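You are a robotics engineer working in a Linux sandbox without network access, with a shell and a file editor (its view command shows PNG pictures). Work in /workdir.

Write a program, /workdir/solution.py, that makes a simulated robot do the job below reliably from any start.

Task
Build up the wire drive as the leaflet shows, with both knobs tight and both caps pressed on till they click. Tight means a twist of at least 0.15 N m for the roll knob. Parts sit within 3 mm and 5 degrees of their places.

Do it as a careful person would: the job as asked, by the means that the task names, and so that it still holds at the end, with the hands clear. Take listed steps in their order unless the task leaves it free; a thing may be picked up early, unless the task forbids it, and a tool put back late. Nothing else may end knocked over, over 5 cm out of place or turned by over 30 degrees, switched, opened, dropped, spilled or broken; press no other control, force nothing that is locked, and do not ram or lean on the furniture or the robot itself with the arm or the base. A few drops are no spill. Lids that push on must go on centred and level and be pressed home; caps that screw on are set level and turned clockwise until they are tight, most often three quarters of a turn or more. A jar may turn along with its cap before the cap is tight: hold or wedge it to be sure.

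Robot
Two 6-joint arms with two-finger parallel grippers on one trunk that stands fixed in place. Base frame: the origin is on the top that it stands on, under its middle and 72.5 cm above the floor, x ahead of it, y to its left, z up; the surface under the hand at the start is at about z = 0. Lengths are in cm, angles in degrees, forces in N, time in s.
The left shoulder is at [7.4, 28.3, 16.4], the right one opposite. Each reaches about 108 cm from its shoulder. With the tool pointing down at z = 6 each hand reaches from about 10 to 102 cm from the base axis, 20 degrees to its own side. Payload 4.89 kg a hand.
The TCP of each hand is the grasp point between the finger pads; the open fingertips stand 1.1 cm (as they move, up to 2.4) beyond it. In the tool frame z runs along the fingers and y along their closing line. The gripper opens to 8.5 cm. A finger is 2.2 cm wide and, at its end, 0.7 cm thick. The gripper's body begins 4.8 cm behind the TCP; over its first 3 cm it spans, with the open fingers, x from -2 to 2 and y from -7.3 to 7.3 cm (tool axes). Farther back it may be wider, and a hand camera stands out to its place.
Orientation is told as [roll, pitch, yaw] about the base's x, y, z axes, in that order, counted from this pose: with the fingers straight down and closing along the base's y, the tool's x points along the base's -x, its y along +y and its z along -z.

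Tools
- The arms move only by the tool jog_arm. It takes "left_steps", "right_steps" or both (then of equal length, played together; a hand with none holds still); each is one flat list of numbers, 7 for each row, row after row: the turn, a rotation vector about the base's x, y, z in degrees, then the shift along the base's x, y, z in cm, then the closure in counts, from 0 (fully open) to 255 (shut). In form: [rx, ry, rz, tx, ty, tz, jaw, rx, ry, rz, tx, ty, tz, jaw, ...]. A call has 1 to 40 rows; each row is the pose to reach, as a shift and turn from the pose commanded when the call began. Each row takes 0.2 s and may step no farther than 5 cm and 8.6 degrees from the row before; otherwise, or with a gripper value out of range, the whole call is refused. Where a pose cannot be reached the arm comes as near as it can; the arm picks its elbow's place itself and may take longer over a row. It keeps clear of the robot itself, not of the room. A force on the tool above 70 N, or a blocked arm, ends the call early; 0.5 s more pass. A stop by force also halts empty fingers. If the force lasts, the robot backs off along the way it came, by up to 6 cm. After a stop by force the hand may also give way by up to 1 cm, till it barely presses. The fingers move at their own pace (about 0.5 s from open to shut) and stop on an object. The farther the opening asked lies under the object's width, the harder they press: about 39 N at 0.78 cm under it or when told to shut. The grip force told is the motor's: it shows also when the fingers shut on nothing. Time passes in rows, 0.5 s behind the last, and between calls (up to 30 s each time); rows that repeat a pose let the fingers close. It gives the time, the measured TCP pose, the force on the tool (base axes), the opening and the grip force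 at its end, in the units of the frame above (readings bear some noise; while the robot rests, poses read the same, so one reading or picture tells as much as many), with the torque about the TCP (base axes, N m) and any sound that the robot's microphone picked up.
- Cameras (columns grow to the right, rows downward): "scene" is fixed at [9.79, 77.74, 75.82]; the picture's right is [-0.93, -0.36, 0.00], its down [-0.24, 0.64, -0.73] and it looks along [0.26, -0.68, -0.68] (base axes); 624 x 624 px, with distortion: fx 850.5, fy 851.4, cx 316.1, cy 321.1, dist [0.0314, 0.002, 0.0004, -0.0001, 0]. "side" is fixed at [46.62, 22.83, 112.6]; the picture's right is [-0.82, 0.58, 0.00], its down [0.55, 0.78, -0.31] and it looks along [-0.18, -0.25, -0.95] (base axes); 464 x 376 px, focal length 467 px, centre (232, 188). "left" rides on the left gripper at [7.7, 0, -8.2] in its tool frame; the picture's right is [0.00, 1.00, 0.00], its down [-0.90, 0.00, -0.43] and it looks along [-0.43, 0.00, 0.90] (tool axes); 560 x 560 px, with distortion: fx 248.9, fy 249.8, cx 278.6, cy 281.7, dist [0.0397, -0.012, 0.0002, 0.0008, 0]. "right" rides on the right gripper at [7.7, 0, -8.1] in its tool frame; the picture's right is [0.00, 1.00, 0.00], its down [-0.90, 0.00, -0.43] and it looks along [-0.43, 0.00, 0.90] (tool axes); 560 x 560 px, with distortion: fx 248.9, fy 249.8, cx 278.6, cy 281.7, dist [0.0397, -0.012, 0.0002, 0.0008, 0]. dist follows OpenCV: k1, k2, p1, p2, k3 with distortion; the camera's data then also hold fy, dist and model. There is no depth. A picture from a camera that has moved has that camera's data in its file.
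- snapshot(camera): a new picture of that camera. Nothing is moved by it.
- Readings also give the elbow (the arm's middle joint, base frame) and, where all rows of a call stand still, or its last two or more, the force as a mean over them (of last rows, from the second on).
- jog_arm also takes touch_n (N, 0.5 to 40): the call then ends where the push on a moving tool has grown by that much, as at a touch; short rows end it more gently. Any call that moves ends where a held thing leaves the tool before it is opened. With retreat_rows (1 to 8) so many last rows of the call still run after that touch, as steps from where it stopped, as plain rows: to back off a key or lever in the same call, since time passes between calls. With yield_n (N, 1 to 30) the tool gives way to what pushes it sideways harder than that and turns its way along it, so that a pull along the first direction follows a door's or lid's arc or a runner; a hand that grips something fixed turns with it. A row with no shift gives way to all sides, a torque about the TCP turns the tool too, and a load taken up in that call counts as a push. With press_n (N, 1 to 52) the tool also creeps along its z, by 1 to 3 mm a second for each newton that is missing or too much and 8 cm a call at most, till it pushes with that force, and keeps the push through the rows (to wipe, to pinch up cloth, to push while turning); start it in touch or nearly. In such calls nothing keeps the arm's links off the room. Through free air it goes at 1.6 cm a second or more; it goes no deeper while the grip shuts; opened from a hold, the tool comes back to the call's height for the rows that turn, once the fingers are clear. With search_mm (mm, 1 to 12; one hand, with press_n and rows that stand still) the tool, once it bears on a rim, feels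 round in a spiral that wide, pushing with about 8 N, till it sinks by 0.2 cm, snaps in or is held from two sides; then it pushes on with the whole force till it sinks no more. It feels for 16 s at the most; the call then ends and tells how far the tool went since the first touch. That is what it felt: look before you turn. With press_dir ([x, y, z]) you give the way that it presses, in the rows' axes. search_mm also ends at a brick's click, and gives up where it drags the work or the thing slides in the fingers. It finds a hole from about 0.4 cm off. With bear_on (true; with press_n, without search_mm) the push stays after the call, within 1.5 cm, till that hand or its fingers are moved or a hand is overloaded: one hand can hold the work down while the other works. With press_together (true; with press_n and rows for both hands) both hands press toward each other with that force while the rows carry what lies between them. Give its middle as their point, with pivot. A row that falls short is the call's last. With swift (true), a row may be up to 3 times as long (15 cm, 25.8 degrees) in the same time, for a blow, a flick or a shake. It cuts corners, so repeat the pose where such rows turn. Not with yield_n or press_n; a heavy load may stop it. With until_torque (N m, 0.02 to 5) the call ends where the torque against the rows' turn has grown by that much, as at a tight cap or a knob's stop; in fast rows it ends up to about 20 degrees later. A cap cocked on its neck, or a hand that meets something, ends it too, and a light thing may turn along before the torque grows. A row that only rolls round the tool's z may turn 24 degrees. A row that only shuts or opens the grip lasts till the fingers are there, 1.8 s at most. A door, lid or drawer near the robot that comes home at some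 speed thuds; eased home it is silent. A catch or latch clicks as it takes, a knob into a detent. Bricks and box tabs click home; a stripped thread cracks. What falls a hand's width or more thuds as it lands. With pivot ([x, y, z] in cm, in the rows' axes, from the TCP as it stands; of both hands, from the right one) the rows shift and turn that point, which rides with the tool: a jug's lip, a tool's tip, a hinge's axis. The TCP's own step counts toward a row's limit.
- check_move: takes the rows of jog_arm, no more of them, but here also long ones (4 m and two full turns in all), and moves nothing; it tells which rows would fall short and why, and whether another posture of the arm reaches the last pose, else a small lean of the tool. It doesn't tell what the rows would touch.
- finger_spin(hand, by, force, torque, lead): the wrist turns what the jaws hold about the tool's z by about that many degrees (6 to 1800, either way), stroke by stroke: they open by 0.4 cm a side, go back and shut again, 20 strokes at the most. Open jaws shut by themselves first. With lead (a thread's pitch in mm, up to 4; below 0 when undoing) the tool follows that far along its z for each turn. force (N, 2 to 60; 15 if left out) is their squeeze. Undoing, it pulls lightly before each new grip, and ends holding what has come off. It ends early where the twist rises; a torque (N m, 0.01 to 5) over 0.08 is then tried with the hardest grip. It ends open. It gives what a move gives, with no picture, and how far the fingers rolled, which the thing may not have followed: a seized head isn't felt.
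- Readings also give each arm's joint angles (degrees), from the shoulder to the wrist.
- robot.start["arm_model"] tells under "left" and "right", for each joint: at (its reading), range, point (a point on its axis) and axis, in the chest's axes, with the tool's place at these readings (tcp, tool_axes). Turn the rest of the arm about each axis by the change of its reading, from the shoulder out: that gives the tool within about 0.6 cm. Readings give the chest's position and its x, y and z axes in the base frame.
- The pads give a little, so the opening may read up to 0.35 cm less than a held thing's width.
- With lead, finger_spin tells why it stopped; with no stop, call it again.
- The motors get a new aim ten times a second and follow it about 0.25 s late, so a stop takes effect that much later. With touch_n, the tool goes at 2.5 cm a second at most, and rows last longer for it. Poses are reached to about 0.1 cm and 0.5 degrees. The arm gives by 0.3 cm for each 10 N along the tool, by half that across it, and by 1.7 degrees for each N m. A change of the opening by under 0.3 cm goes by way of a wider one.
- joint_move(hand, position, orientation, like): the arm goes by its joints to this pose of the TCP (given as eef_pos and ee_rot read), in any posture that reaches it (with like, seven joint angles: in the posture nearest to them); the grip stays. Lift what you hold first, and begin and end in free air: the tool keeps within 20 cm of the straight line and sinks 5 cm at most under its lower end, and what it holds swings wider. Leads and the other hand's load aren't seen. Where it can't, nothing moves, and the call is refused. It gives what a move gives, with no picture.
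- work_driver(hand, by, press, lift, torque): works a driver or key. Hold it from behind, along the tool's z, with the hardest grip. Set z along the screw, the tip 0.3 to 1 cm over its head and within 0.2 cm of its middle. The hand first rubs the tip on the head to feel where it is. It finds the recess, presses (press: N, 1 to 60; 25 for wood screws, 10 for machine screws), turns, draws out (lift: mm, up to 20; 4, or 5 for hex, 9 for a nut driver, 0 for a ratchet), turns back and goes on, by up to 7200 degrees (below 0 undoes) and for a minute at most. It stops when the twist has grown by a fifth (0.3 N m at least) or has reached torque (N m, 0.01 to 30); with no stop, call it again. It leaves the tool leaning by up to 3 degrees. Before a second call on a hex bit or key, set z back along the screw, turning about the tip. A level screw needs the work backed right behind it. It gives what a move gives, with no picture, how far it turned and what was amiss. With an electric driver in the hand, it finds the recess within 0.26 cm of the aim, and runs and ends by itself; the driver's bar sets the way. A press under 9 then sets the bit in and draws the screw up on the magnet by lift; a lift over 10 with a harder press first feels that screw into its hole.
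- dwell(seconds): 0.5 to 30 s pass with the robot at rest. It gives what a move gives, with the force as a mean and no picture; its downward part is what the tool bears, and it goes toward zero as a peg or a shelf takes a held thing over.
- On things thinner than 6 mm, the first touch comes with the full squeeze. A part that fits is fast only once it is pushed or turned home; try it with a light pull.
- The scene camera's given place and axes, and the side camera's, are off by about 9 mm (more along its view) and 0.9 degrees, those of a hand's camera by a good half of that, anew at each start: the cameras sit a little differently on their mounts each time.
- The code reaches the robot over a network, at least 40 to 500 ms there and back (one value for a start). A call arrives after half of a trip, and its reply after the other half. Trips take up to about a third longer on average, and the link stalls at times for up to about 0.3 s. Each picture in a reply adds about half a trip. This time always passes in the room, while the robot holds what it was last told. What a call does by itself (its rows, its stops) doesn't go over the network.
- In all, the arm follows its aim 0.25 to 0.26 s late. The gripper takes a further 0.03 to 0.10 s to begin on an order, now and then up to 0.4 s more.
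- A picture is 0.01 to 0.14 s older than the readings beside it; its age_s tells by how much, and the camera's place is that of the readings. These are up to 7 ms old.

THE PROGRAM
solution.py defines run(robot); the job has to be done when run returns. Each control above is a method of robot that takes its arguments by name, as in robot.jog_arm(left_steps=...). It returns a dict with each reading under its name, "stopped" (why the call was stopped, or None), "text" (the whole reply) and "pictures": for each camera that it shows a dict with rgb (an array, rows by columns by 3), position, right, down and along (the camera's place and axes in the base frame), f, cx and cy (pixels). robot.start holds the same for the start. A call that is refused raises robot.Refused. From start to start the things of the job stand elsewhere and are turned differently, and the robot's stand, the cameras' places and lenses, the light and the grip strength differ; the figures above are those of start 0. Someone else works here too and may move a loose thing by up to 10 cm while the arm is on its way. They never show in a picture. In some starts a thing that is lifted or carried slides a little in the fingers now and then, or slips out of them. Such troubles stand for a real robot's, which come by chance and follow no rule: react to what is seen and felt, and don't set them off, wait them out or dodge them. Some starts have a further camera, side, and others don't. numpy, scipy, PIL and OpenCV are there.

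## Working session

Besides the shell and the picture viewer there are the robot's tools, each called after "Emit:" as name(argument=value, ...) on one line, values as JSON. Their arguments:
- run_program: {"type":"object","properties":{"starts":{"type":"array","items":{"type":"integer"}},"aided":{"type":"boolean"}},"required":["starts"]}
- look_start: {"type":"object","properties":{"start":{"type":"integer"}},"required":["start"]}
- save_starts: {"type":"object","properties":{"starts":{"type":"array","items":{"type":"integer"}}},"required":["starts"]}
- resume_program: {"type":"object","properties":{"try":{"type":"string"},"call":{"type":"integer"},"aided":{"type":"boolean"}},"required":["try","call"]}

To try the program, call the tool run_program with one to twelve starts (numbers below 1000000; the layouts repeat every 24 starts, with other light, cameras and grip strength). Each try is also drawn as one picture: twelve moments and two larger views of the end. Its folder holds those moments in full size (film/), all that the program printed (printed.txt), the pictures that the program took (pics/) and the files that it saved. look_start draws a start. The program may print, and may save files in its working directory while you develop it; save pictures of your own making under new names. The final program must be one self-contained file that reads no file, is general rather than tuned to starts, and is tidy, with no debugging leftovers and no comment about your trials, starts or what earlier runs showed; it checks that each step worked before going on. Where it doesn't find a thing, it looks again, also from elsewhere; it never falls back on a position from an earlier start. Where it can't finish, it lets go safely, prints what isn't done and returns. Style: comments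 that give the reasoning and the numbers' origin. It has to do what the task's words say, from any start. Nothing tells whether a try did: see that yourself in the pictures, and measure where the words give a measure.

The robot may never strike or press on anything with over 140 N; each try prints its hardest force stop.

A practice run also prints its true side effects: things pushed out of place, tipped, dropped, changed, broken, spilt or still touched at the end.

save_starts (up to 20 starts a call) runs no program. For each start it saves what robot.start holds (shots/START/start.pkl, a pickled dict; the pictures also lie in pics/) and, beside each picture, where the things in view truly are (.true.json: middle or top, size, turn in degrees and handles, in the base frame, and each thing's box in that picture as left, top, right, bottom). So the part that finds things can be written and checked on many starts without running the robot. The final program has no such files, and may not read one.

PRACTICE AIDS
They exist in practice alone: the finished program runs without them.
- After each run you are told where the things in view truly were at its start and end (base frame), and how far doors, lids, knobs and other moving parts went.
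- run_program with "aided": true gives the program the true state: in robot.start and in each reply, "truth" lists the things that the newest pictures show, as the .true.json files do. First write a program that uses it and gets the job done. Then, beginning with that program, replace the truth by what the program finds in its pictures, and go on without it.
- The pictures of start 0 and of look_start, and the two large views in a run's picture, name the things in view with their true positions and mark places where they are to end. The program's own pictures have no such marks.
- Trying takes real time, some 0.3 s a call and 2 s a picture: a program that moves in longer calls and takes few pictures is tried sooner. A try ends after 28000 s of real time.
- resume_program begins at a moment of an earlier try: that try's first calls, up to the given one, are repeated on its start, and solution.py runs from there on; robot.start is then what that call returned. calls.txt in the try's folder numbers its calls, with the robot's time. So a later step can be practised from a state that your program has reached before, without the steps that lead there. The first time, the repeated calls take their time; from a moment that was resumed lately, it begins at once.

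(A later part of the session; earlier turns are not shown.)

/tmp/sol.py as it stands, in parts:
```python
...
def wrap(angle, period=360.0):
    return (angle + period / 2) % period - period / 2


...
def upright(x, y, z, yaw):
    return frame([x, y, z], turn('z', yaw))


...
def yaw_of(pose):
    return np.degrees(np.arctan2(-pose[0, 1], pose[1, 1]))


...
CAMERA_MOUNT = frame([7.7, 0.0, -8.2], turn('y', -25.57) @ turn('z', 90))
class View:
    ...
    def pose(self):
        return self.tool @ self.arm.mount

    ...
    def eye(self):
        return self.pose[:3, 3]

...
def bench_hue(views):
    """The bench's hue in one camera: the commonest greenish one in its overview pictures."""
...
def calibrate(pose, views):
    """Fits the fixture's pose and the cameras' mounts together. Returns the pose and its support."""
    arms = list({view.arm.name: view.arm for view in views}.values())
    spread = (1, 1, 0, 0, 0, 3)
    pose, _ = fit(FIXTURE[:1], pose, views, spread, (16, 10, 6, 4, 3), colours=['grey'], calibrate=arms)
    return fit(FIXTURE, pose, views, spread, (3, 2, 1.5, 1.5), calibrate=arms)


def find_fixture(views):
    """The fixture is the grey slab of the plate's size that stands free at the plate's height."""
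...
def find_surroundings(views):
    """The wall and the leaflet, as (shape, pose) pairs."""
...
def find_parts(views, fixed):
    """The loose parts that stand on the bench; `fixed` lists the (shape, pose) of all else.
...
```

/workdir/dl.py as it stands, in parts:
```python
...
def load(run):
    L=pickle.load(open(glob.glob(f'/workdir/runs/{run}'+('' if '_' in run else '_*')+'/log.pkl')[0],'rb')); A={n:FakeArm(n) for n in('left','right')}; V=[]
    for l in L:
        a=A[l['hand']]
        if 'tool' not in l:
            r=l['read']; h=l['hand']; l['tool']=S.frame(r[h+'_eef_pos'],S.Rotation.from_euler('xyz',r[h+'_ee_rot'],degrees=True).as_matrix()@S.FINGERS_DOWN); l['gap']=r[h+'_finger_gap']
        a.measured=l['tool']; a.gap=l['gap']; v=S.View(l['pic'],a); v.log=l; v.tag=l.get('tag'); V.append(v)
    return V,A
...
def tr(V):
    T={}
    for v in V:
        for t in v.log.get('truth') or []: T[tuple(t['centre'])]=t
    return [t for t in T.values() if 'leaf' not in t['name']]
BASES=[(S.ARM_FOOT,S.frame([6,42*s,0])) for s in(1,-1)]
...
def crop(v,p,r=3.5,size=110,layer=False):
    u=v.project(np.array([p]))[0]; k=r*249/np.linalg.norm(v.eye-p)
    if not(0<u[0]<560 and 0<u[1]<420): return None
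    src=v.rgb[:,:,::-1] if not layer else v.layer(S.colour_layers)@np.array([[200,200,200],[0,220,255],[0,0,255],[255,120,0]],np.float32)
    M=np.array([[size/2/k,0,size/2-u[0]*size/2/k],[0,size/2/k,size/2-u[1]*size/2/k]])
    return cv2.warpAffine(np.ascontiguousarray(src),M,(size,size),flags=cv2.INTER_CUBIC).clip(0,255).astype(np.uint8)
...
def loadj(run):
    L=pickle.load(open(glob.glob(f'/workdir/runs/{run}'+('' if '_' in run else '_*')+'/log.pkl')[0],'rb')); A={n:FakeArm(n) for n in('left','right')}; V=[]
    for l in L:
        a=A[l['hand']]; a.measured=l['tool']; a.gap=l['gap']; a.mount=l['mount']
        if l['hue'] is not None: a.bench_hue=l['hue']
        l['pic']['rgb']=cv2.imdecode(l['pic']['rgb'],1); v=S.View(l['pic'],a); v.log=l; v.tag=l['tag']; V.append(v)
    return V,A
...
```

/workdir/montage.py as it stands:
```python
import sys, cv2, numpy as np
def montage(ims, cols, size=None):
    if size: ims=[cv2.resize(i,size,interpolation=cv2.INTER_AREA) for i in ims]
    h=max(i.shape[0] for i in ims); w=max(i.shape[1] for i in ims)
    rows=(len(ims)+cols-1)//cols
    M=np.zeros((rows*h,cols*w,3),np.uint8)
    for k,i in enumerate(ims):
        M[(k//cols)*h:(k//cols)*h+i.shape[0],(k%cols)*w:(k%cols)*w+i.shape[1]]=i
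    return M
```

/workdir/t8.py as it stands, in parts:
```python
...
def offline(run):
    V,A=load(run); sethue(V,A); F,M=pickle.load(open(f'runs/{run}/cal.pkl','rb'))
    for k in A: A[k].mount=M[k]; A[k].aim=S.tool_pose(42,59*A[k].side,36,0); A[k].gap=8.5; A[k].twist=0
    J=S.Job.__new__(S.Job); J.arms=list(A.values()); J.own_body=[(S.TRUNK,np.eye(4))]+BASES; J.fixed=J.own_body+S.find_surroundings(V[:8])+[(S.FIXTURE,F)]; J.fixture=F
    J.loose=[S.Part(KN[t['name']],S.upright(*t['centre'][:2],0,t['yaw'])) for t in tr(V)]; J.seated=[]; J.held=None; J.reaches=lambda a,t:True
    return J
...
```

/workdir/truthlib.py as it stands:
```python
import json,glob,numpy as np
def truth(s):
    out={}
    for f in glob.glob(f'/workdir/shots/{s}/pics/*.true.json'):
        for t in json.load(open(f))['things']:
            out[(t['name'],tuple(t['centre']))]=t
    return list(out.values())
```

```bash
cd /workdir && cat src/p6_job.py; cat src/dev_log.py src/dev_stop.py; cat dl.py t8.py
```

```text
# ---------------------------------------------------------------------------- the job

# Tool poses (x, y to the arm's own side, z, yaw, lean) from which the two cameras cover the bench.
OVERVIEW = [(42, 36, 32, 0, 0), (28, 36, 30, 0, 25), (24, 13, 30, 0, 25), (42, 13, 32, 0, 0)]
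# Tool poses in the fixture's frame that show it, and the bench round it, from several sides.
CLOSE_UPS = [(0, 0, 17, -90, 0), (0, 0, 17, 0, 0), (0, 0, 17, 90, 0), (1, 0, 22, 0, 25)]


class Job:
    """What is known to stand where, and the steps that change it."""

    def __init__(self, robot):
        self.robot = robot
        self.arms = [Arm(robot, name) for name in ('left', 'right')]
        self.own_body = [(TRUNK, np.eye(4))] + [(ARM_FOOT, frame([*arm.base, 0])) for arm in self.arms]
        self.fixed = list(self.own_body)
        self.fixture = self.spots = None
        self.loose, self.seated = [], []
        self.held = None        # the grasp of what is in the hand
        self.hold = None        # and that part's pose in the tool frame

    def obstacles(self, without=None):
        return self.fixed + [part.body for part in self.loose + self.seated if part is not without]

    # ------------------------------------------------------------------------ getting about

    def way_to(self, arm, goal, lowest=TRAVEL_HEIGHT):
        load = Part(self.held.part.kind, self.hold).surface if self.held else np.zeros((0, 3))
        return next(filter(arm.can_follow, islice(clear_ways(arm, goal, self.obstacles(), load, lowest), 6)), None)

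    def travel(self, arm, goal, lowest=TRAVEL_HEIGHT):
        way = self.way_to(arm, goal, lowest)
        if way is None:
            raise Failed(f'the {arm.name} arm has no clear way to {goal[:3, 3].round()}')
        arm.move(way, settle=2)

    def park(self, arm):
        """High up and well to its own side, where it is out of the other arm's way."""
        goal = tool_pose(*arm.base + [36, 17 * arm.side], 36, 0)
        if difference(arm.aim, goal)[0] > 1:
            self.travel(arm, goal)

    def use(self, arm):
        for other in self.arms:
            if other is not arm:
                self.park(other)

    def reaches(self, arm, tool):
        """Whether the arm can come down to this pose from above."""
        self.use(arm)
        way = next(clear_ways(arm, lifted(tool, HOVER), self.obstacles()), None)
        return way is not None and arm.can_follow(way + [tool])

    def first_in_reach(self, options):
        """The best of the (merit, arm, tool poses, result) options whose poses the arm can reach."""
        refused = []
        for _, arm, tools, result in sorted(options, key=lambda option: -option[0]):
            if not any(arm is other and np.all(np.less(difference(tool, pose), (2, 14)))
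                       for tool in tools for other, pose in refused):
                blocked = next((tool for tool in tools if not self.reaches(arm, tool)), None)
                if blocked is None:
                    return result
                refused.append((arm, blocked))
        return None

    # ------------------------------------------------------------------------ looking

    def look_from(self, arm, poses):
        self.use(arm)
        arm.set_opening(OPEN)
        views = []
        for pose in poses:
            way = self.way_to(arm, pose)
            if way:
                arm.move(way, settle=2)     # a picture is up to 0.14 s older than its pose
                views.append(arm.look())
        return views

    def survey(self):
        """Finds the fixture, its surroundings and the loose parts, and calibrates both cameras."""
        views = []
        for arm in self.arms:
            own = self.look_from(arm, [tool_pose(x, y * arm.side, z, yaw, lean) for x, y, z, yaw, lean in OVERVIEW])
            arm.bench_hue = bench_hue(own)
            views += own
        fixture = find_fixture(views) if self.fixture is None else self.fixture
        surroundings = find_surroundings(views)
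        if fixture is None:
            raise Failed('the fixture is not to be seen')
        self.fixed = self.own_body + surroundings + [(FIXTURE, fixture)]
        for arm in self.arms[::-1]:
            views += self.look_from(arm, [fixture @ tool_pose(*pose) for pose in CLOSE_UPS])
        if self.fixture is None:
            self.fixture, support = calibrate(fixture, views)
            self.fixed[-1] = FIXTURE, self.fixture
        self.spots = bare_spots(views)
        found = sorted(find_parts(views, self.fixed + [part.body for part in self.seated]), key=lambda part: -part.support)
        self.loose = []
        for kind, _ in SEATS[len(self.seated):]:
            self.loose += [part for part in found if part.kind is kind and part not in self.loose][:1]

    # ------------------------------------------------------------------------ picking up

    def plan_direct(self, kind, seat):
        """An upright grasp that also leaves the hand room at the seat, with the hand's yaw there."""
        options, rooms = [], {}
        for part in self.loose:
            if part.kind is not kind:
                continue
            obstacles = self.obstacles(part)
            for grasp in grasps(self.arms, part, obstacles, [grip for grip in kind.grips if grip.exact], [0]):
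                for extra in range(0, 360, kind.symmetry or 15):
                    goal = seat @ upright(0, 0, 0, extra) @ inverse(grasp.hold)
                    key = grasp.grip, (grasp.yaw + extra) % 360
                    if key not in rooms:
                        # At the seat the plate is always near; a little higher, the room to the sides shows.
                        rooms[key] = [hand_room(lifted(goal, z), grasp.grip.width + PLAY, obstacles) for z in (0, 0.4)]
                    if rooms[key][0] > 0.05 and suits(grasp.arm, goal):
                        turning = abs(twist_of(grasp.arm, goal) - twist_of(grasp.arm, grasp.tool))
                        merit = grasp.merit + np.minimum(rooms[key], (0.4, 0.8)).sum() - 0.0005 * turning
                        options.append((merit, grasp.arm, [grasp.tool, goal], (grasp, yaw_of(goal))))
        return self.first_in_reach(options)

    def plan_fetch(self, kind):
        """Any grasp, leaning if need be, that gets a part of this kind out of a cramped place."""
        return self.first_in_reach(
            (grasp.merit, grasp.arm, [grasp.tool], grasp) for part in self.loose if part.kind is kind
            for grasp in grasps(self.arms, part, self.obstacles(part), kind.grips, (0, 20, 35, 50, 60)))

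    def pick(self, grasp):
        """Takes the part up. Returns False if a close look shows that the grasp needs a new plan."""
        arm, grip, part = grasp.arm, grasp.grip, grasp.part
        self.use(arm)
        arm.set_opening(grip.width + np.clip(2 * grasp.room, PLAY, 1.4))
        self.travel(arm, lifted(grasp.tool, HOVER))
        view = arm.look()
        view.hidden = body_mask(view, self.fixed)
        seen = locate(part.kind, part.pose, [view])
        if seen.support < 0.4:
            raise Failed(f'the {part.kind.name} is not where it was')
        change = wrap(yaw_of(seen.pose) - yaw_of(part.pose), part.kind.symmetry or 1e-9)
        shift = np.linalg.norm(seen.pose[:3, 3] - part.pose[:3, 3])
        part.pose = upright(*seen.pose[:3, 3], yaw_of(part.pose) + change)
        if shift > 0.5 or abs(change) > 8:
            return False
        arm.align(lifted(grasp.tool, HOVER))
        if arm.follow([grasp.tool], stride=0.5, settle=1, touch_n=6):
            raise Failed(f'the fingers met something over the {part.kind.name}')
        arm.align(grasp.tool)
        arm.grip(0)
        if not (grip.width - 0.35 if grip.exact else 0.4) < arm.gap < grip.width + 0.25:
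            arm.grip(grip.width + PLAY)
            raise Failed(f'the fingers shut to {arm.gap} cm on the {part.kind.name}')
        self.loose.remove(part)
        self.held, self.hold = grasp, inverse(arm.measured) @ part.pose
        # The fingers have drawn the part to their middle, and squared it if it has flat sides.
        if len(grip.yaws) == 2:
            self.hold[:3, :3] = grasp.hold[:3, :3]
        self.hold[1, 3] = grasp.hold[1, 3]
        self.first_look = arm.look()
        arm.move(self.way_up(arm), stride=1.5)
        return True

    def way_up(self, arm):
        """Straight up, unless the part lies under something: then it is first drawn out sideways."""
        obstacles = self.obstacles()
        load = Part(self.held.part.kind, self.hold).surface
        start = lifted(arm.aim, 0.2)
        if gap_between(apply(start, load), obstacles) < 0.3:
            points = np.vstack([hand_points(round(arm.gap, 1)), load])
            start = max((frame(turn('z', way) @ [1.2, 0, 0]) @ start for way in range(0, 360, 15)),
                        key=lambda pose: gap_between(apply(pose, points), obstacles))
        return [lifted(arm.aim, 0.2), start, lifted(start, HOVER - 0.2)]

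    def let_go(self, arm):
        arm.grip(arm.gap + PLAY)
        self.held = None

    def set_down(self):
        """Puts the held part on a bare spot where it can be gripped from all sides."""
        arm, kind = self.held.arm, self.held.part.kind
        obstacles = self.obstacles()
        spots = np.c_[self.spots, np.zeros(len(self.spots))]
        room = gaps(spots, obstacles) - np.linalg.norm(kind.shape[0].half)
        stretch = np.linalg.norm(self.spots - arm.base, axis=1)
        rating = (np.minimum(room, 7) - 0.05 * np.linalg.norm(spots - arm.aim[:3, 3], axis=1)
                  - 10 * ((stretch < 32) | (stretch > 55) | (arm.side * spots[:, 1] < 0) | (spots[:, 0] < 18)))
        options = []
        for k in np.argsort(-rating)[:24:3]:
            for yaw in range(0, 360, 30):
                tool = upright(*spots[k], yaw) @ inverse(self.held.hold)
                if suits(arm, tool) and wrist_room(arm, tool, obstacles) > 0.5:
                    merit = min(hand_room(tool, arm.gap + PLAY, obstacles), 2) + 0.3 * rating[k]
                    options.append((merit - 0.003 * abs(twist_of(arm, tool) - arm.twist), arm, [tool], tool))
        tool = self.first_in_reach(options)
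        if tool is None:
            raise Failed(f'there is no room to set the {kind.name} down')
        self.travel(arm, lifted(tool, HOVER), lowest=8)
        arm.follow([lifted(tool, -0.1)], stride=0.3, settle=1, touch_n=5)
        pose = arm.measured @ self.hold
        self.let_go(arm)
        self.loose.append(Part(kind, upright(*pose[:2, 3], 0, yaw_of(pose))))
        arm.move([lifted(arm.aim, HOVER)], stride=1.5)

    # ------------------------------------------------------------------------ putting in

    def insert(self, seat, yaw):
        arm, kind = self.held.arm, self.held.part.kind
        goal = seating(kind, seat, self.hold, yaw)
        hover = lifted(goal, kind.lead_in + 0.5)
        self.travel(arm, hover)
        arm.align(hover)
        self.second_look = arm.look()
        # 0.3 past the seat the arm pushes with 10 N, by its given stiffness.
        arm.follow([lifted(goal, -0.3)], stride=0.15, settle=1, touch_n=10)
        heard = arm.reply['text']
        if kind is KNOB:
            self.screw_on(arm, goal)
        elif kind is CAP:
            self.press_on(arm, goal, heard)
        else:
            if arm.measured[2, 3] - goal[2, 3] > 0.15:
                arm.play([arm.aim] * 3, press_n=12, search_mm=4)
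            if arm.measured[2, 3] - goal[2, 3] > 0.15:
                raise Failed(f'the {kind.name} does not go down onto its seat')
        self.let_go(arm)
        arm.move([lifted(arm.aim, 1), drawn_back(arm.aim, TRAVEL_HEIGHT - 2)], stride=1.5, settle=2)
        self.third_look = arm.look()
        self.seated.append(Part(kind, seat))

    def screw_on(self, arm, goal):
        for _ in range(4):
            reply = arm.read(self.robot.finger_spin(hand=arm.name, by=1440, force=20, torque=0.25, lead=1.0))
            arm.aim = arm.measured.copy()
            if 'twist' in reply['text']:
                break
        else:
            raise Failed('the roll knob turns without getting tight')
        arm.gap = self.held.grip.width

    def press_on(self, arm, goal, heard):
        if 'snap' not in heard:
            arm.play([arm.aim] * 6, press_n=22)
            if 'snap' not in arm.reply['text']:
                raise Failed('the axle cap did not click')

    def install(self, kind, seat):
        for _ in range(5):
            plan = self.plan_direct(kind, seat)
            if plan:
                if self.pick(plan[0]):
                    return self.insert(seat, plan[1])
                continue
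            grasp = self.plan_fetch(kind)
            if grasp is None:
                raise Failed(f'no {kind.name} is within reach')
            if self.pick(grasp):
                self.set_down()
        raise Failed(f'no {kind.name} could be taken up')

    def tidy_up(self):
        """After a failure: whatever is still held goes back on the bench."""
        if self.held:
            arm = self.held.arm
            if arm.gap > 0.4:
                self.set_down()
            self.held = None

    def build(self):
        fresh = False
        failures = 0
        while len(self.seated) < len(SEATS) and failures < 4:
            try:
                if not fresh:
                    self.tidy_up()
                    self.survey()
                    fresh = True
                kind, seat = SEATS[len(self.seated)]
                self.install(kind, self.fixture @ seat)
                failures = 0
            except Failed as why:
                print(f'Trouble: {why}.')
                fresh, failures = False, failures + 1
        for arm in self.arms:
            self.park(arm)


def run(robot):
    Job(robot).build()


import pickle, sys, time, traceback
LOG=[]; TRACE=open('trace.txt','w'); STATE={'truth':{}, 'calls':0,'t':0}
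def note(*a): print('[%d %.0f]'%(STATE['calls'],STATE['t']),*a,file=TRACE,flush=True)
def P(T): return '(%.2f %.2f %.2f|%.1f %.1f)'%(*T[:3,3],yaw_of(T),min(tilt_of(T),180-tilt_of(T)))
class Spy:
    Refused=None
    def __init__(s,r): s.r=r; s.start=r.start; s.Refused=r.Refused
    def __getattr__(s,n):
        f=getattr(s.r,n)
        def call(**k):
            o=f(**k); STATE['calls']+=1; STATE['t']=o.get('time',STATE['t']); STATE['last']=o
            ex=[l for l in o['text'].split('\n') if not l.startswith(('time','chest','left_','right_')) and 'joints allow' not in l and 'every row' not in l]
            if n!='snapshot' and (ex or 'touch_n' in k or 'press_n' in k):
                h=k.get('hand') or ('left' if 'left_steps' in k else 'right')
                note('   ',n,{a:b for a,b in k.items() if 'steps' not in a},o.get(h+'_eef_pos',''),o.get(h+'_force',''),o.get(h+'_finger_gap',''),[e[:230].replace("the force on the tool changed by as much as was asked; the commanded pose now lies on the row's line, as far along as the tool got",'touch') for e in ex])
            return o
        return call
_look=Arm.look
def look(s):
    v=_look(s); o=STATE['last']; J=STATE['job']; pic=dict(o['pictures'][s.name]); pic['rgb']=cv2.imencode('.png',np.asarray(pic['rgb']).astype(np.uint8))[1]
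    LOG.append(dict(tag=sys._getframe(1).f_code.co_name,call=STATE['calls'],hand=s.name,pic=pic,truth=o.get('truth'),tool=v.tool,gap=v.gap,mount=s.mount.copy(),hue=getattr(s,'bench_hue',None),
        fixture=J.fixture,step=len(J.seated),hold=None if not J.held else J.hold.copy(),kind=J.held.part.kind.name if J.held else None))
    if J.held and o.get('truth'):
        T=v.tool@J.hold; k=J.held.part.kind; c=apply(T,[0,0,max(p.top for p in k.shape)/2])
        t=min([t for t in o['truth'] if t['name']==k.name] or [None],key=lambda t:0 if t is None else np.linalg.norm(t['centre']-c))
        if t: note('    look',len(LOG)-1,'held err(tool)',(v.tool[:3,:3].T@(t['centre']-c)).round(2),'yaw %.0f'%wrap(t['yaw']-yaw_of(T),k.symmetry or 1e-9),'tilt',t['tilt'])
    return v
Arm.look=look
def traced(name,show):
    f=getattr(Job,name)
    def g(s,*a,**k):
        t0=time.process_time()
        try: r=f(s,*a,**k)
        except Failed as e:
            note(name,'FAILED',e); raise
        m=show(s,r,*a)
        if m is not None: note(name,m,'cpu %.1f'%(time.process_time()-t0))
        return r
    setattr(Job,name,g)
def G(g): return '%s %s %s w%.1f tool%s room %.2f'%(g.arm.name,g.part.kind.name,P(g.part.pose),g.grip.width,P(g.tool),g.room)
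traced('survey',lambda s,r,*a:'F%s %d loose %s'%(P(s.fixture),len(s.loose),[(p.kind.name.split()[-1],round(float(p.pose[0,3])),round(float(p.pose[1,3])),round(float(p.support),2)) for p in s.loose]))
traced('plan_direct',lambda s,r,*a:'none' if r is None else G(r[0])+' yaw %.0f'%r[1])
traced('plan_fetch',lambda s,r,*a:'none' if r is None else G(r))
traced('pick',lambda s,r,g:'%s %s gap %.2f'%(r,P(g.part.pose),g.arm.gap))
traced('set_down',lambda s,r,*a:P(s.loose[-1].pose))
traced('insert',lambda s,r,*a:'SEATED %d'%len(s.seated))
_init=Job.__init__
def init(s,r): STATE['job']=s; _init(s,r)
Job.__init__=init
_run=run
def run(robot):
    try: _run(Spy(robot))
    except Exception: note(traceback.format_exc()); raise
    finally:
        pickle.dump(LOG,open('log.pkl','wb')); print('seated',len(STATE['job'].seated),'t',STATE['t'],'calls',STATE['calls'])
def _b(s): s.survey()
Job.build=_b
import pickle,glob,cv2,numpy as np,importlib.util,subprocess,os,sys
import warnings; warnings.simplefilter('ignore')
from montage import montage
from truthlib import truth
np.set_printoptions(suppress=True,linewidth=200,precision=2)
src=''.join(open(f).read() for f in sorted(glob.glob('/workdir/src/p*.py')))
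open('/tmp/sol.py','w').write(src); sys.path.insert(0,'/tmp'); import sol as S
class FakeArm:
    def __init__(s,name): s.name=name; s.mount=S.CAMERA_MOUNT.copy(); s.side=1 if name=='left' else -1; s.base=np.array([6,42.*s.side])
def load(run):
    L=pickle.load(open(glob.glob(f'/workdir/runs/{run}'+('' if '_' in run else '_*')+'/log.pkl')[0],'rb')); A={n:FakeArm(n) for n in('left','right')}; V=[]
    for l in L:
        a=A[l['hand']]
        if 'tool' not in l:
            r=l['read']; h=l['hand']; l['tool']=S.frame(r[h+'_eef_pos'],S.Rotation.from_euler('xyz',r[h+'_ee_rot'],degrees=True).as_matrix()@S.FINGERS_DOWN); l['gap']=r[h+'_finger_gap']
        a.measured=l['tool']; a.gap=l['gap']; v=S.View(l['pic'],a); v.log=l; v.tag=l.get('tag'); V.append(v)
    return V,A
def sethue(V,A):
    for a in A.values():
        vs=[v for v in V if v.arm is a][:4]
        if vs: a.bench_hue=S.bench_hue(vs)
def draw(v,items,zoom=2,crop=None,wire=False):
    im=cv2.resize(np.ascontiguousarray(v.rgb[:,:,::-1]).astype(np.uint8),None,fx=zoom,fy=zoom,interpolation=cv2.INTER_CUBIC)
    for shape,pose in items:
        if wire:
            P=np.vstack([p.contour(.3)[0]+[p.x,p.y,z] for p in shape for z in(p.foot,p.top)]); P=S.apply(pose,P); miss=np.zeros(len(P))
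        else:
            E=S.outline(v,shape,pose); P=E[:,0]
            if not len(P): continue
            miss,_=S.match_edges(v,E,2)
        for u,m in zip(v.project(P),miss):
            if abs(u).max()<2000: cv2.circle(im,tuple(((u+.5)*zoom).astype(int)),1,(255,0,255) if abs(m)<.7 else (0,0,255),-1)
    if crop is not None:
        x0,y0,x1,y1=[int(c*zoom) for c in crop]; im=cv2.copyMakeBorder(im,400,400,400,400,0)[y0+400:y1+400,x0+400:x1+400]
    return im
def tr(V):
    T={}
    for v in V:
        for t in v.log.get('truth') or []: T[tuple(t['centre'])]=t
    return [t for t in T.values() if 'leaf' not in t['name']]
BASES=[(S.ARM_FOOT,S.frame([6,42*s,0])) for s in(1,-1)]
def loadcal(run):
    V,A=load(run); sethue(V,A); F,M=pickle.load(open(glob.glob(f'runs/{run}*/cal.pkl')[0] if '_' not in run else f'runs/{run}/cal.pkl','rb'))
    for k in A: A[k].mount=M[k]
    return V,A,F
def crop(v,p,r=3.5,size=110,layer=False):
    u=v.project(np.array([p]))[0]; k=r*249/np.linalg.norm(v.eye-p)
    if not(0<u[0]<560 and 0<u[1]<420): return None
    src=v.rgb[:,:,::-1] if not layer else v.layer(S.colour_layers)@np.array([[200,200,200],[0,220,255],[0,0,255],[255,120,0]],np.float32)
    M=np.array([[size/2/k,0,size/2-u[0]*size/2/k],[0,size/2/k,size/2-u[1]*size/2/k]])
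    return cv2.warpAffine(np.ascontiguousarray(src),M,(size,size),flags=cv2.INTER_CUBIC).clip(0,255).astype(np.uint8)
KN={k.name:k for k in S.KINDS}
def loadj(run):
    L=pickle.load(open(glob.glob(f'/workdir/runs/{run}'+('' if '_' in run else '_*')+'/log.pkl')[0],'rb')); A={n:FakeArm(n) for n in('left','right')}; V=[]
    for l in L:
        a=A[l['hand']]; a.measured=l['tool']; a.gap=l['gap']; a.mount=l['mount']
        if l['hue'] is not None: a.bench_hue=l['hue']
        l['pic']['rgb']=cv2.imdecode(l['pic']['rgb'],1); v=S.View(l['pic'],a); v.log=l; v.tag=l['tag']; V.append(v)
    return V,A
def fixedj(V):
    W=[v for v in V if v.tag=='look_from'][:8]; F=[v.log['fixture'] for v in V if v.log['fixture'] is not None][0]
    for a in {v.arm.name:v.arm for v in V}.values(): a.mount=([v for v in V if v.arm is a and v.log['fixture'] is not None] or [v for v in V if v.arm is a])[0].log['mount']
    return [(S.TRUNK,np.eye(4))]+BASES+S.find_surroundings(W)+[(S.FIXTURE,F)],F
from dl import *
import time
class R: start={}
def offline(run):
    V,A=load(run); sethue(V,A); F,M=pickle.load(open(f'runs/{run}/cal.pkl','rb'))
    for k in A: A[k].mount=M[k]; A[k].aim=S.tool_pose(42,59*A[k].side,36,0); A[k].gap=8.5; A[k].twist=0
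    J=S.Job.__new__(S.Job); J.arms=list(A.values()); J.own_body=[(S.TRUNK,np.eye(4))]+BASES; J.fixed=J.own_body+S.find_surroundings(V[:8])+[(S.FIXTURE,F)]; J.fixture=F
    J.loose=[S.Part(KN[t['name']],S.upright(*t['centre'][:2],0,t['yaw'])) for t in tr(V)]; J.seated=[]; J.held=None; J.reaches=lambda a,t:True
    return J
def G(g): return '%s %s(%.0f %.0f) w%.1f yaw %.0f lean %d room %.2f tw %.0f'%(g.arm.name,g.part.kind.name,*g.part.pose[:2,3],g.grip.width,S.yaw_of(g.tool),g.lean,g.room,S.twist_of(g.arm,g.tool))
if __name__=='__main__':
  for run in sys.argv[1:]:
    J=offline(run); print(run,J.fixture[:2,3])
    for kind,seat in S.SEATS:
        seat=J.fixture@seat; p=J.plan_direct(kind,seat)
        if p:
            g=p[0]; goal=S.seating(kind,seat,g.hold,p[1]); print('  ',G(g),'| place yaw %.0f room %.2f tw %.0f'%(p[1],S.hand_room(goal,g.grip.width+.6,J.obstacles(g.part)),S.twist_of(g.arm,goal)))
        else:
            g=J.plan_fetch(kind); print('   FETCH',G(g) if g else None)
        if g: J.loose.remove(g.part)
        J.seated.append(S.Part(kind,seat))
```

```bash
cd /workdir && ls runs | tr '\n' ' '; echo; for r in runs/015*; do echo $r; grep -a survey $r/trace.txt | cut -c1-700; done; nproc; free -g
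```

```text
003_start0 004_start0 005_start0 006_start0 007_start0 008_start0 009_start1 010_start1 010_start10 010_start11 010_start14 010_start15 010_start16 010_start21 010_start22 010_start3 010_start5 010_start6 010_start9 011_start0 012_start0 013_start0 014_start0 014_start1 014_start16 014_start2 015_start12 015_start13 015_start17 015_start18 015_start19 015_start20 015_start23 015_start4 015_start7 015_start8 
runs/015_start12
[54 76] survey F(35.78 -14.99 0.00|0.1 0.0) 16 loose [('guide', 17, 21, 0.88), ('guide', 46, 9, 0.85), ('guide', 19, -10, 0.75), ('spacer', 30, -32, 0.9), ('spacer', 8, -25, 0.81), ('arm', 14, -2, 0.83), ('arm', 38, -46, 0.82), ('roll', 25, -43, 0.84), ('roll', 40, 20, 0.83), ('roll', 36, 10, 0.8), ('roll', 47, -30, 0.77), ('knob', 32, -40, 0.74), ('knob', 41, 1, 0.67), ('cap', 24, 2, 0.83), ('cap', 24, -31, 0.79), ('guard', 58, -47, 0.74)] cpu 8.7
runs/015_start13
[54 88] survey F(35.77 -4.98 0.00|0.0 0.0) 16 loose [('guide', 4, 11, 0.86), ('guide', 5, -12, 0.85), ('guide', 20, -4, 0.79), ('spacer', 21, 10, 0.86), ('spacer', 45, -19, 0.84), ('arm', 23, -11, 0.87), ('arm', 40, 26, 0.84), ('roll', 26, -42, 0.89), ('roll', 47, 2, 0.83), ('roll', 39, -27, 0.85), ('roll', 37, 13, 0.76), ('knob', 36, -21, 0.76), ('knob', 39, 20, 0.73), ('cap', 29, 7, 0.75), ('cap', 33, -28, 0.6), ('guard', 55, -34, 0.79)] cpu 9.4
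runs/015_start17
[54 72] survey F(35.76 4.99 0.00|0.0 0.0) 16 loose [('guide', 11, 24, 0.8), ('guide', 39, -10, 0.77), ('guide', 24, 8, 0.65), ('spacer', 37, -21, 0.85), ('spacer', 46, 23, 0.81), ('arm', 16, -13, 0.8), ('arm', 43, 37, 0.73), ('roll', 8, -10, 0.87), ('roll', 26, 37, 0.85), ('roll', 32, 22, 0.83), ('roll', 50, -26, 0.81), ('knob', 15, 16, 0.76), ('knob', 22, -6, 0.73), ('cap', 20, -32, 0.84), ('cap', 19, 19, 0.81), ('guard', 55, -9, 0.74)] cpu 9.4
runs/015_start18
[54 70] survey F(30.77 0.02 0.00|0.0 0.0) 16 loose [('guide', 10, -9, 0.87), ('guide', 32, 14, 0.69), ('guide', 29, 26, 0.56), ('spacer', 24, 16, 0.86), ('spacer', 28, -35, 0.76), ('arm', 18, 13, 0.82), ('arm', 20, -26, 0.73), ('roll', 22, -16, 0.79), ('roll', 32, -20, 0.79), ('roll', 37, 23, 0.79), ('roll', 44, -4, 0.77), ('knob', 22, 28, 0.76), ('knob', 18, 0, 0.71), ('cap', 10, -14, 0.7), ('cap', 30, 29, 0.58), ('guard', 48, -22, 0.8)] cpu 9.9
runs/015_start19
[54 69] survey F(35.77 -5.01 0.00|0.0 0.0) 16 loose [('guide', 47, 8, 0.91), ('guide', 37, -21, 0.83), ('guide', 29, 10, 0.7), ('spacer', 26, -11, 0.82), ('spacer', 29, -25, 0.82), ('arm', 21, -23, 0.87), ('arm', 46, 18, 0.84), ('roll', 20, 15, 0.88), ('roll', 14, -21, 0.86), ('roll', 13, -6, 0.88), ('roll', 34, -32, 0.84), ('knob', 40, 18, 0.76), ('knob', 24, 8, 0.76), ('cap', 22, -2, 0.79), ('cap', 34, 19, 0.74), ('guard', 56, -22, 0.81)] cpu 8.5
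runs/015_start20
[54 84] survey F(35.77 -20.01 0.00|0.0 0.0) 16 loose [('guide', 37, 2, 0.85), ('guide', 27, -3, 0.84), ('guide', 22, -11, 0.8), ('spacer', 30, 4, 0.79), ('spacer', 21, -30, 0.76), ('arm', 38, -40, 0.77), ('arm', 15, 1, 0.71), ('roll', 14, -9, 0.85), ('roll', 52, -21, 0.79), ('roll', 19, -38, 0.74), ('roll', 35, 13, 0.71), ('knob', 36, -3, 0.7), ('knob', 46, -43, 0.69), ('cap', 24, -26, 0.82), ('cap', 26, 11, 0.62), ('guard', 58, -47, 0.71)] cpu 8.9
runs/015_start23
[54 85] survey F(35.78 -4.99 0.00|-0.0 0.0) 16 loose [('guide', 44, 13, 0.89), ('guide', 30, 17, 0.85), ('guide', 38, -31, 0.79), ('spacer', 29, -33, 0.82), ('spacer', 22, 8, 0.82), ('arm', 21, 0, 0.8), ('arm', 26, -21, 0.76), ('roll', 25, 15, 0.84), ('roll', 47, 3, 0.79), ('roll', 16, 24, 0.82), ('roll', 23, -12, 0.8), ('knob', 16, -9, 0.76), ('knob', 48, 11, 0.76), ('cap', 28, 9, 0.83), ('cap', 24, -33, 0.54), ('guard', 55, -24, 0.79)] cpu 10.1
runs/015_start4
[54 73] survey F(35.77 -4.98 0.00|0.1 0.0) 16 loose [('guide', 45, 10, 0.84), ('guide', 13, -14, 0.83), ('guide', 9, 13, 0.81), ('spacer', 29, 9, 0.88), ('spacer', 29, -31, 0.88), ('arm', 35, 34, 0.85), ('arm', 18, -25, 0.83), ('roll', 37, 22, 0.84), ('roll', 48, -16, 0.8), ('roll', 12, -1, 0.87), ('roll', 37, 15, 0.79), ('knob', 51, -5, 0.86), ('knob', 48, 6, 0.73), ('cap', 22, 8, 0.76), ('cap', 25, 1, 0.75), ('guard', 53, -29, 0.8)] cpu 10.6
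runs/015_start7
[54 74] survey F(35.77 5.00 0.00|-0.0 0.0) 16 loose [('guide', 11, -23, 0.92), ('guide', 27, -24, 0.79), ('guide', 32, 21, 0.77), ('spacer', 37, 31, 0.87), ('spacer', 24, 17, 0.86), ('arm', 30, -14, 0.82), ('arm', 28, 27, 0.81), ('roll', 16, 13, 0.83), ('roll', 20, 30, 0.81), ('roll', 42, 39, 0.88), ('roll', 20, 2, 0.82), ('knob', 17, -13, 0.81), ('knob', 32, 36, 0.8), ('cap', 9, 17, 0.77), ('cap', 20, -33, 0.57), ('guard', 52, -9, 0.76)] cpu 9.8
runs/015_start8
[54 77] survey F(35.76 5.01 0.00|0.0 0.0) 16 loose [('guide', 3, 16, 0.9), ('guide', 14, 6, 0.83), ('guide', 30, -11, 0.8), ('spacer', 33, 42, 0.86), ('spacer', 47, 0, 0.85), ('arm', 8, 24, 0.9), ('arm', 37, -28, 0.47), ('roll', 32, 21, 0.86), ('roll', 21, -8, 0.69), ('roll', 40, 39, 0.84), ('roll', 15, 13, 0.83), ('knob', 23, 25, 0.79), ('knob', 40, -14, 0.75), ('cap', 39, -10, 0.65), ('cap', 31, 32, 0.61), ('guard', 59, -15, 0.81)] cpu 8.3
2
               total        used        free      shared  buff/cache   available
Mem:               3           0           3           0           0           3
Swap:              0           0           0
```

```bash
cd /workdir && cat > t12.py <<'EOF'
# cache layouts: fixed + truth parts
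from dl import *
import t8
out={}
for d in sorted(glob.glob('runs/010_*')):
    run=d[5:]; J=t8.offline(run); n=int(run.split('start')[1])
    out[n]=dict(sur=[(('WALL' if s is S.WALL else 'LEAFLET'),p) for s,p in J.fixed if s is S.WALL or s is S.LEAFLET],F=J.fixture,parts=[(p.kind.name,p.pose) for p in J.loose])
for d in sorted(glob.glob('runs/015_*'))+['runs/014_start0','runs/014_start2']:
    run=d[5:]; V,A=loadj(run); n=int(run.split('start')[1])
    V0=[]
    for v in V:
        if v.tag!='look_from': break
        V0.append(v)
    for a in A.values(): a.mount=S.CAMERA_MOUNT.copy(); a.bench_hue=S.bench_hue([v for v in V0 if v.arm is a][:4])
    sur=S.find_surroundings(V0[:8]); F=S.find_fixture(V0[:8]); F,sup=S.calibrate(F,V0)
    fixed=[(S.TRUNK,np.eye(4))]+BASES+sur+[(S.FIXTURE,F)]
    found=S.find_parts(V0,fixed); T=tr(V0)
    print(run,len(V0),len(T),len(found),'sup %.2f'%sup)
    for t in T:
        p=min([p for p in found if p.kind.name==t['name']],key=lambda p:np.linalg.norm(p.pose[:2,3]-t['centre'][:2]))
        e=np.linalg.norm(p.pose[:2,3]-t['centre'][:2]); ey=S.wrap(S.yaw_of(p.pose)-t['yaw'],p.kind.symmetry or 1e-9)
        if e>.12 or abs(ey)>4 or p.support<.6: print('   ',t['name'],t['centre'],'err %.2f yaw %.0f sup %.2f'%(e,ey,p.support))
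    for p in found:
        if min(np.linalg.norm(p.pose[:2,3]-t['centre'][:2]) for t in T if t['name']==p.kind.name)>1 if any(t['name']==p.kind.name for t in T) else True: print('    extra',p.kind.name,p.pose[:2,3],p.support)
    out[n]=dict(sur=[(('WALL' if s is S.WALL else 'LEAFLET'),p) for s,p in sur],F=F,parts=[(t['name'],S.upright(*t['centre'][:2],0,t['yaw'])) for t in T])
pickle.dump(out,open('layouts.pkl','wb')); print(sorted(out),[len(out[k]['parts']) for k in sorted(out)])
EOF
time python3 t12.py
```

```text
015_start12 16 16 20 sup 0.75
    drive guard [57.8, -46.7, 1.4] err 0.15 yaw 0 sup 0.74
    extra axle cap [71.06 50.21] 0.49395731675095483
    extra wire guide [ 49.3  -16.41] 0.6371523797126386
    extra wire guide [50.58 -9.89] 0.4876543533909057
    extra wire guide [ 50.38 -12.48] 0.6754366919060597
015_start13 16 16 16 sup 0.77
    axle cap [32.8, -27.7, 0.7] err 0.02 yaw 0 sup 0.60
015_start17 16 16 16 sup 0.74
015_start18 16 16 16 sup 0.75
    wire guide [29.4, 25.9, 1.2] err 0.54 yaw 85 sup 0.56
    axle cap [30.3, 29.2, 0.7] err 0.06 yaw -0 sup 0.58
015_start19 16 16 16 sup 0.78
015_start20 16 16 16 sup 0.73
    pressure roll [35.2, 12.8, 0.6] err 0.15 yaw -0 sup 0.71
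015_start23 16 16 16 sup 0.75
    axle cap [23.7, -33.5, 0.7] err 0.03 yaw 0 sup 0.54
015_start4 16 16 16 sup 0.77
015_start7 16 16 16 sup 0.77
    axle cap [20.3, -32.6, 0.7] err 0.11 yaw -0 sup 0.57
015_start8 16 16 16 sup 0.78
    pressure arm [36.5, -29.9, 1.5] err 1.59 yaw -0 sup 0.47
    extra pressure arm [ 36.87 -28.35] 0.474776593639498
014_start0 16 16 17 sup 0.75
    extra wire guide [66.26 53.66] 0.7058816486988737
014_start2 16 16 16 sup 0.77
    wire guide [34.1, -30.7, 1.2] err 0.05 yaw -4 sup 0.79
[0, 1, 2, 3, 4, 5, 6, 7, 8, 9, 10, 11, 12, 13, 14, 15, 16, 17, 18, 19, 20, 21, 22, 23] [16, 16, 16, 16, 16, 16, 16, 16, 16, 16, 16, 16, 16, 16, 16, 16, 16, 16, 16, 16, 16, 16, 16, 16]
real	2m4.921s
user	2m5.808s
sys	0m1.385s
```

```bash
cd /workdir && cat > t13.py <<'EOF'
from dl import *
ims=[]
for run,pts in [('015_start12',[(50,-13,1,9)]),('014_start0',[(66.3,53.7,1,6)]),('015_start18',[(29.4,25.9,1,4)]),('015_start8',[(36.5,-29.9,1,6)])]:
    V,A=loadj(run); V=V[:16]
    for x,y,z,r in pts:
        cs=[(np.linalg.norm(v.eye-[x,y,z]),crop(v,np.array([x,y,z]),r,220)) for v in V]
        cs=[c for _,c in sorted([c for c in cs if c[1] is not None],key=lambda c:c[0])][:5]
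        cs+= [np.zeros((220,220,3),np.uint8)]*(5-len(cs))
        ims.append(np.hstack(cs))
cv2.imwrite('v/a.png',np.vstack(ims))
L=pickle.load(open('layouts.pkl','rb')); print(L[12]['sur'],L[0]['sur'])
EOF
python3 t13.py
```

```text
[('WALL', array([[ 1.  , -0.03,  0.  , 74.38],
       [ 0.03,  1.  ,  0.  ,  1.95],
       [ 0.  ,  0.  ,  1.  ,  0.  ],
       [ 0.  ,  0.  ,  0.  ,  1.  ]])), ('LEAFLET', array([[ 0.45,  0.08, -0.89, 52.5 ],
       [-0.04,  1.  ,  0.07,  4.  ],
       [ 0.89,  0.  ,  0.45,  0.  ],
       [ 0.  ,  0.  ,  0.  ,  1.  ]]))] [('WALL', array([[ 1.  ,  0.01,  0.  , 69.34],
       [-0.01,  1.  ,  0.  , -0.61],
       [ 0.  ,  0.  ,  1.  ,  0.  ],
       [ 0.  ,  0.  ,  0.  ,  1.  ]])), ('LEAFLET', array([[ 0.45,  0.03, -0.89, 45.5 ],
       [-0.01,  1.  ,  0.02, 24.  ],
       [ 0.89,  0.  ,  0.45,  0.  ],
       [ 0.  ,  0.  ,  0.  ,  1.  ]]))]
```

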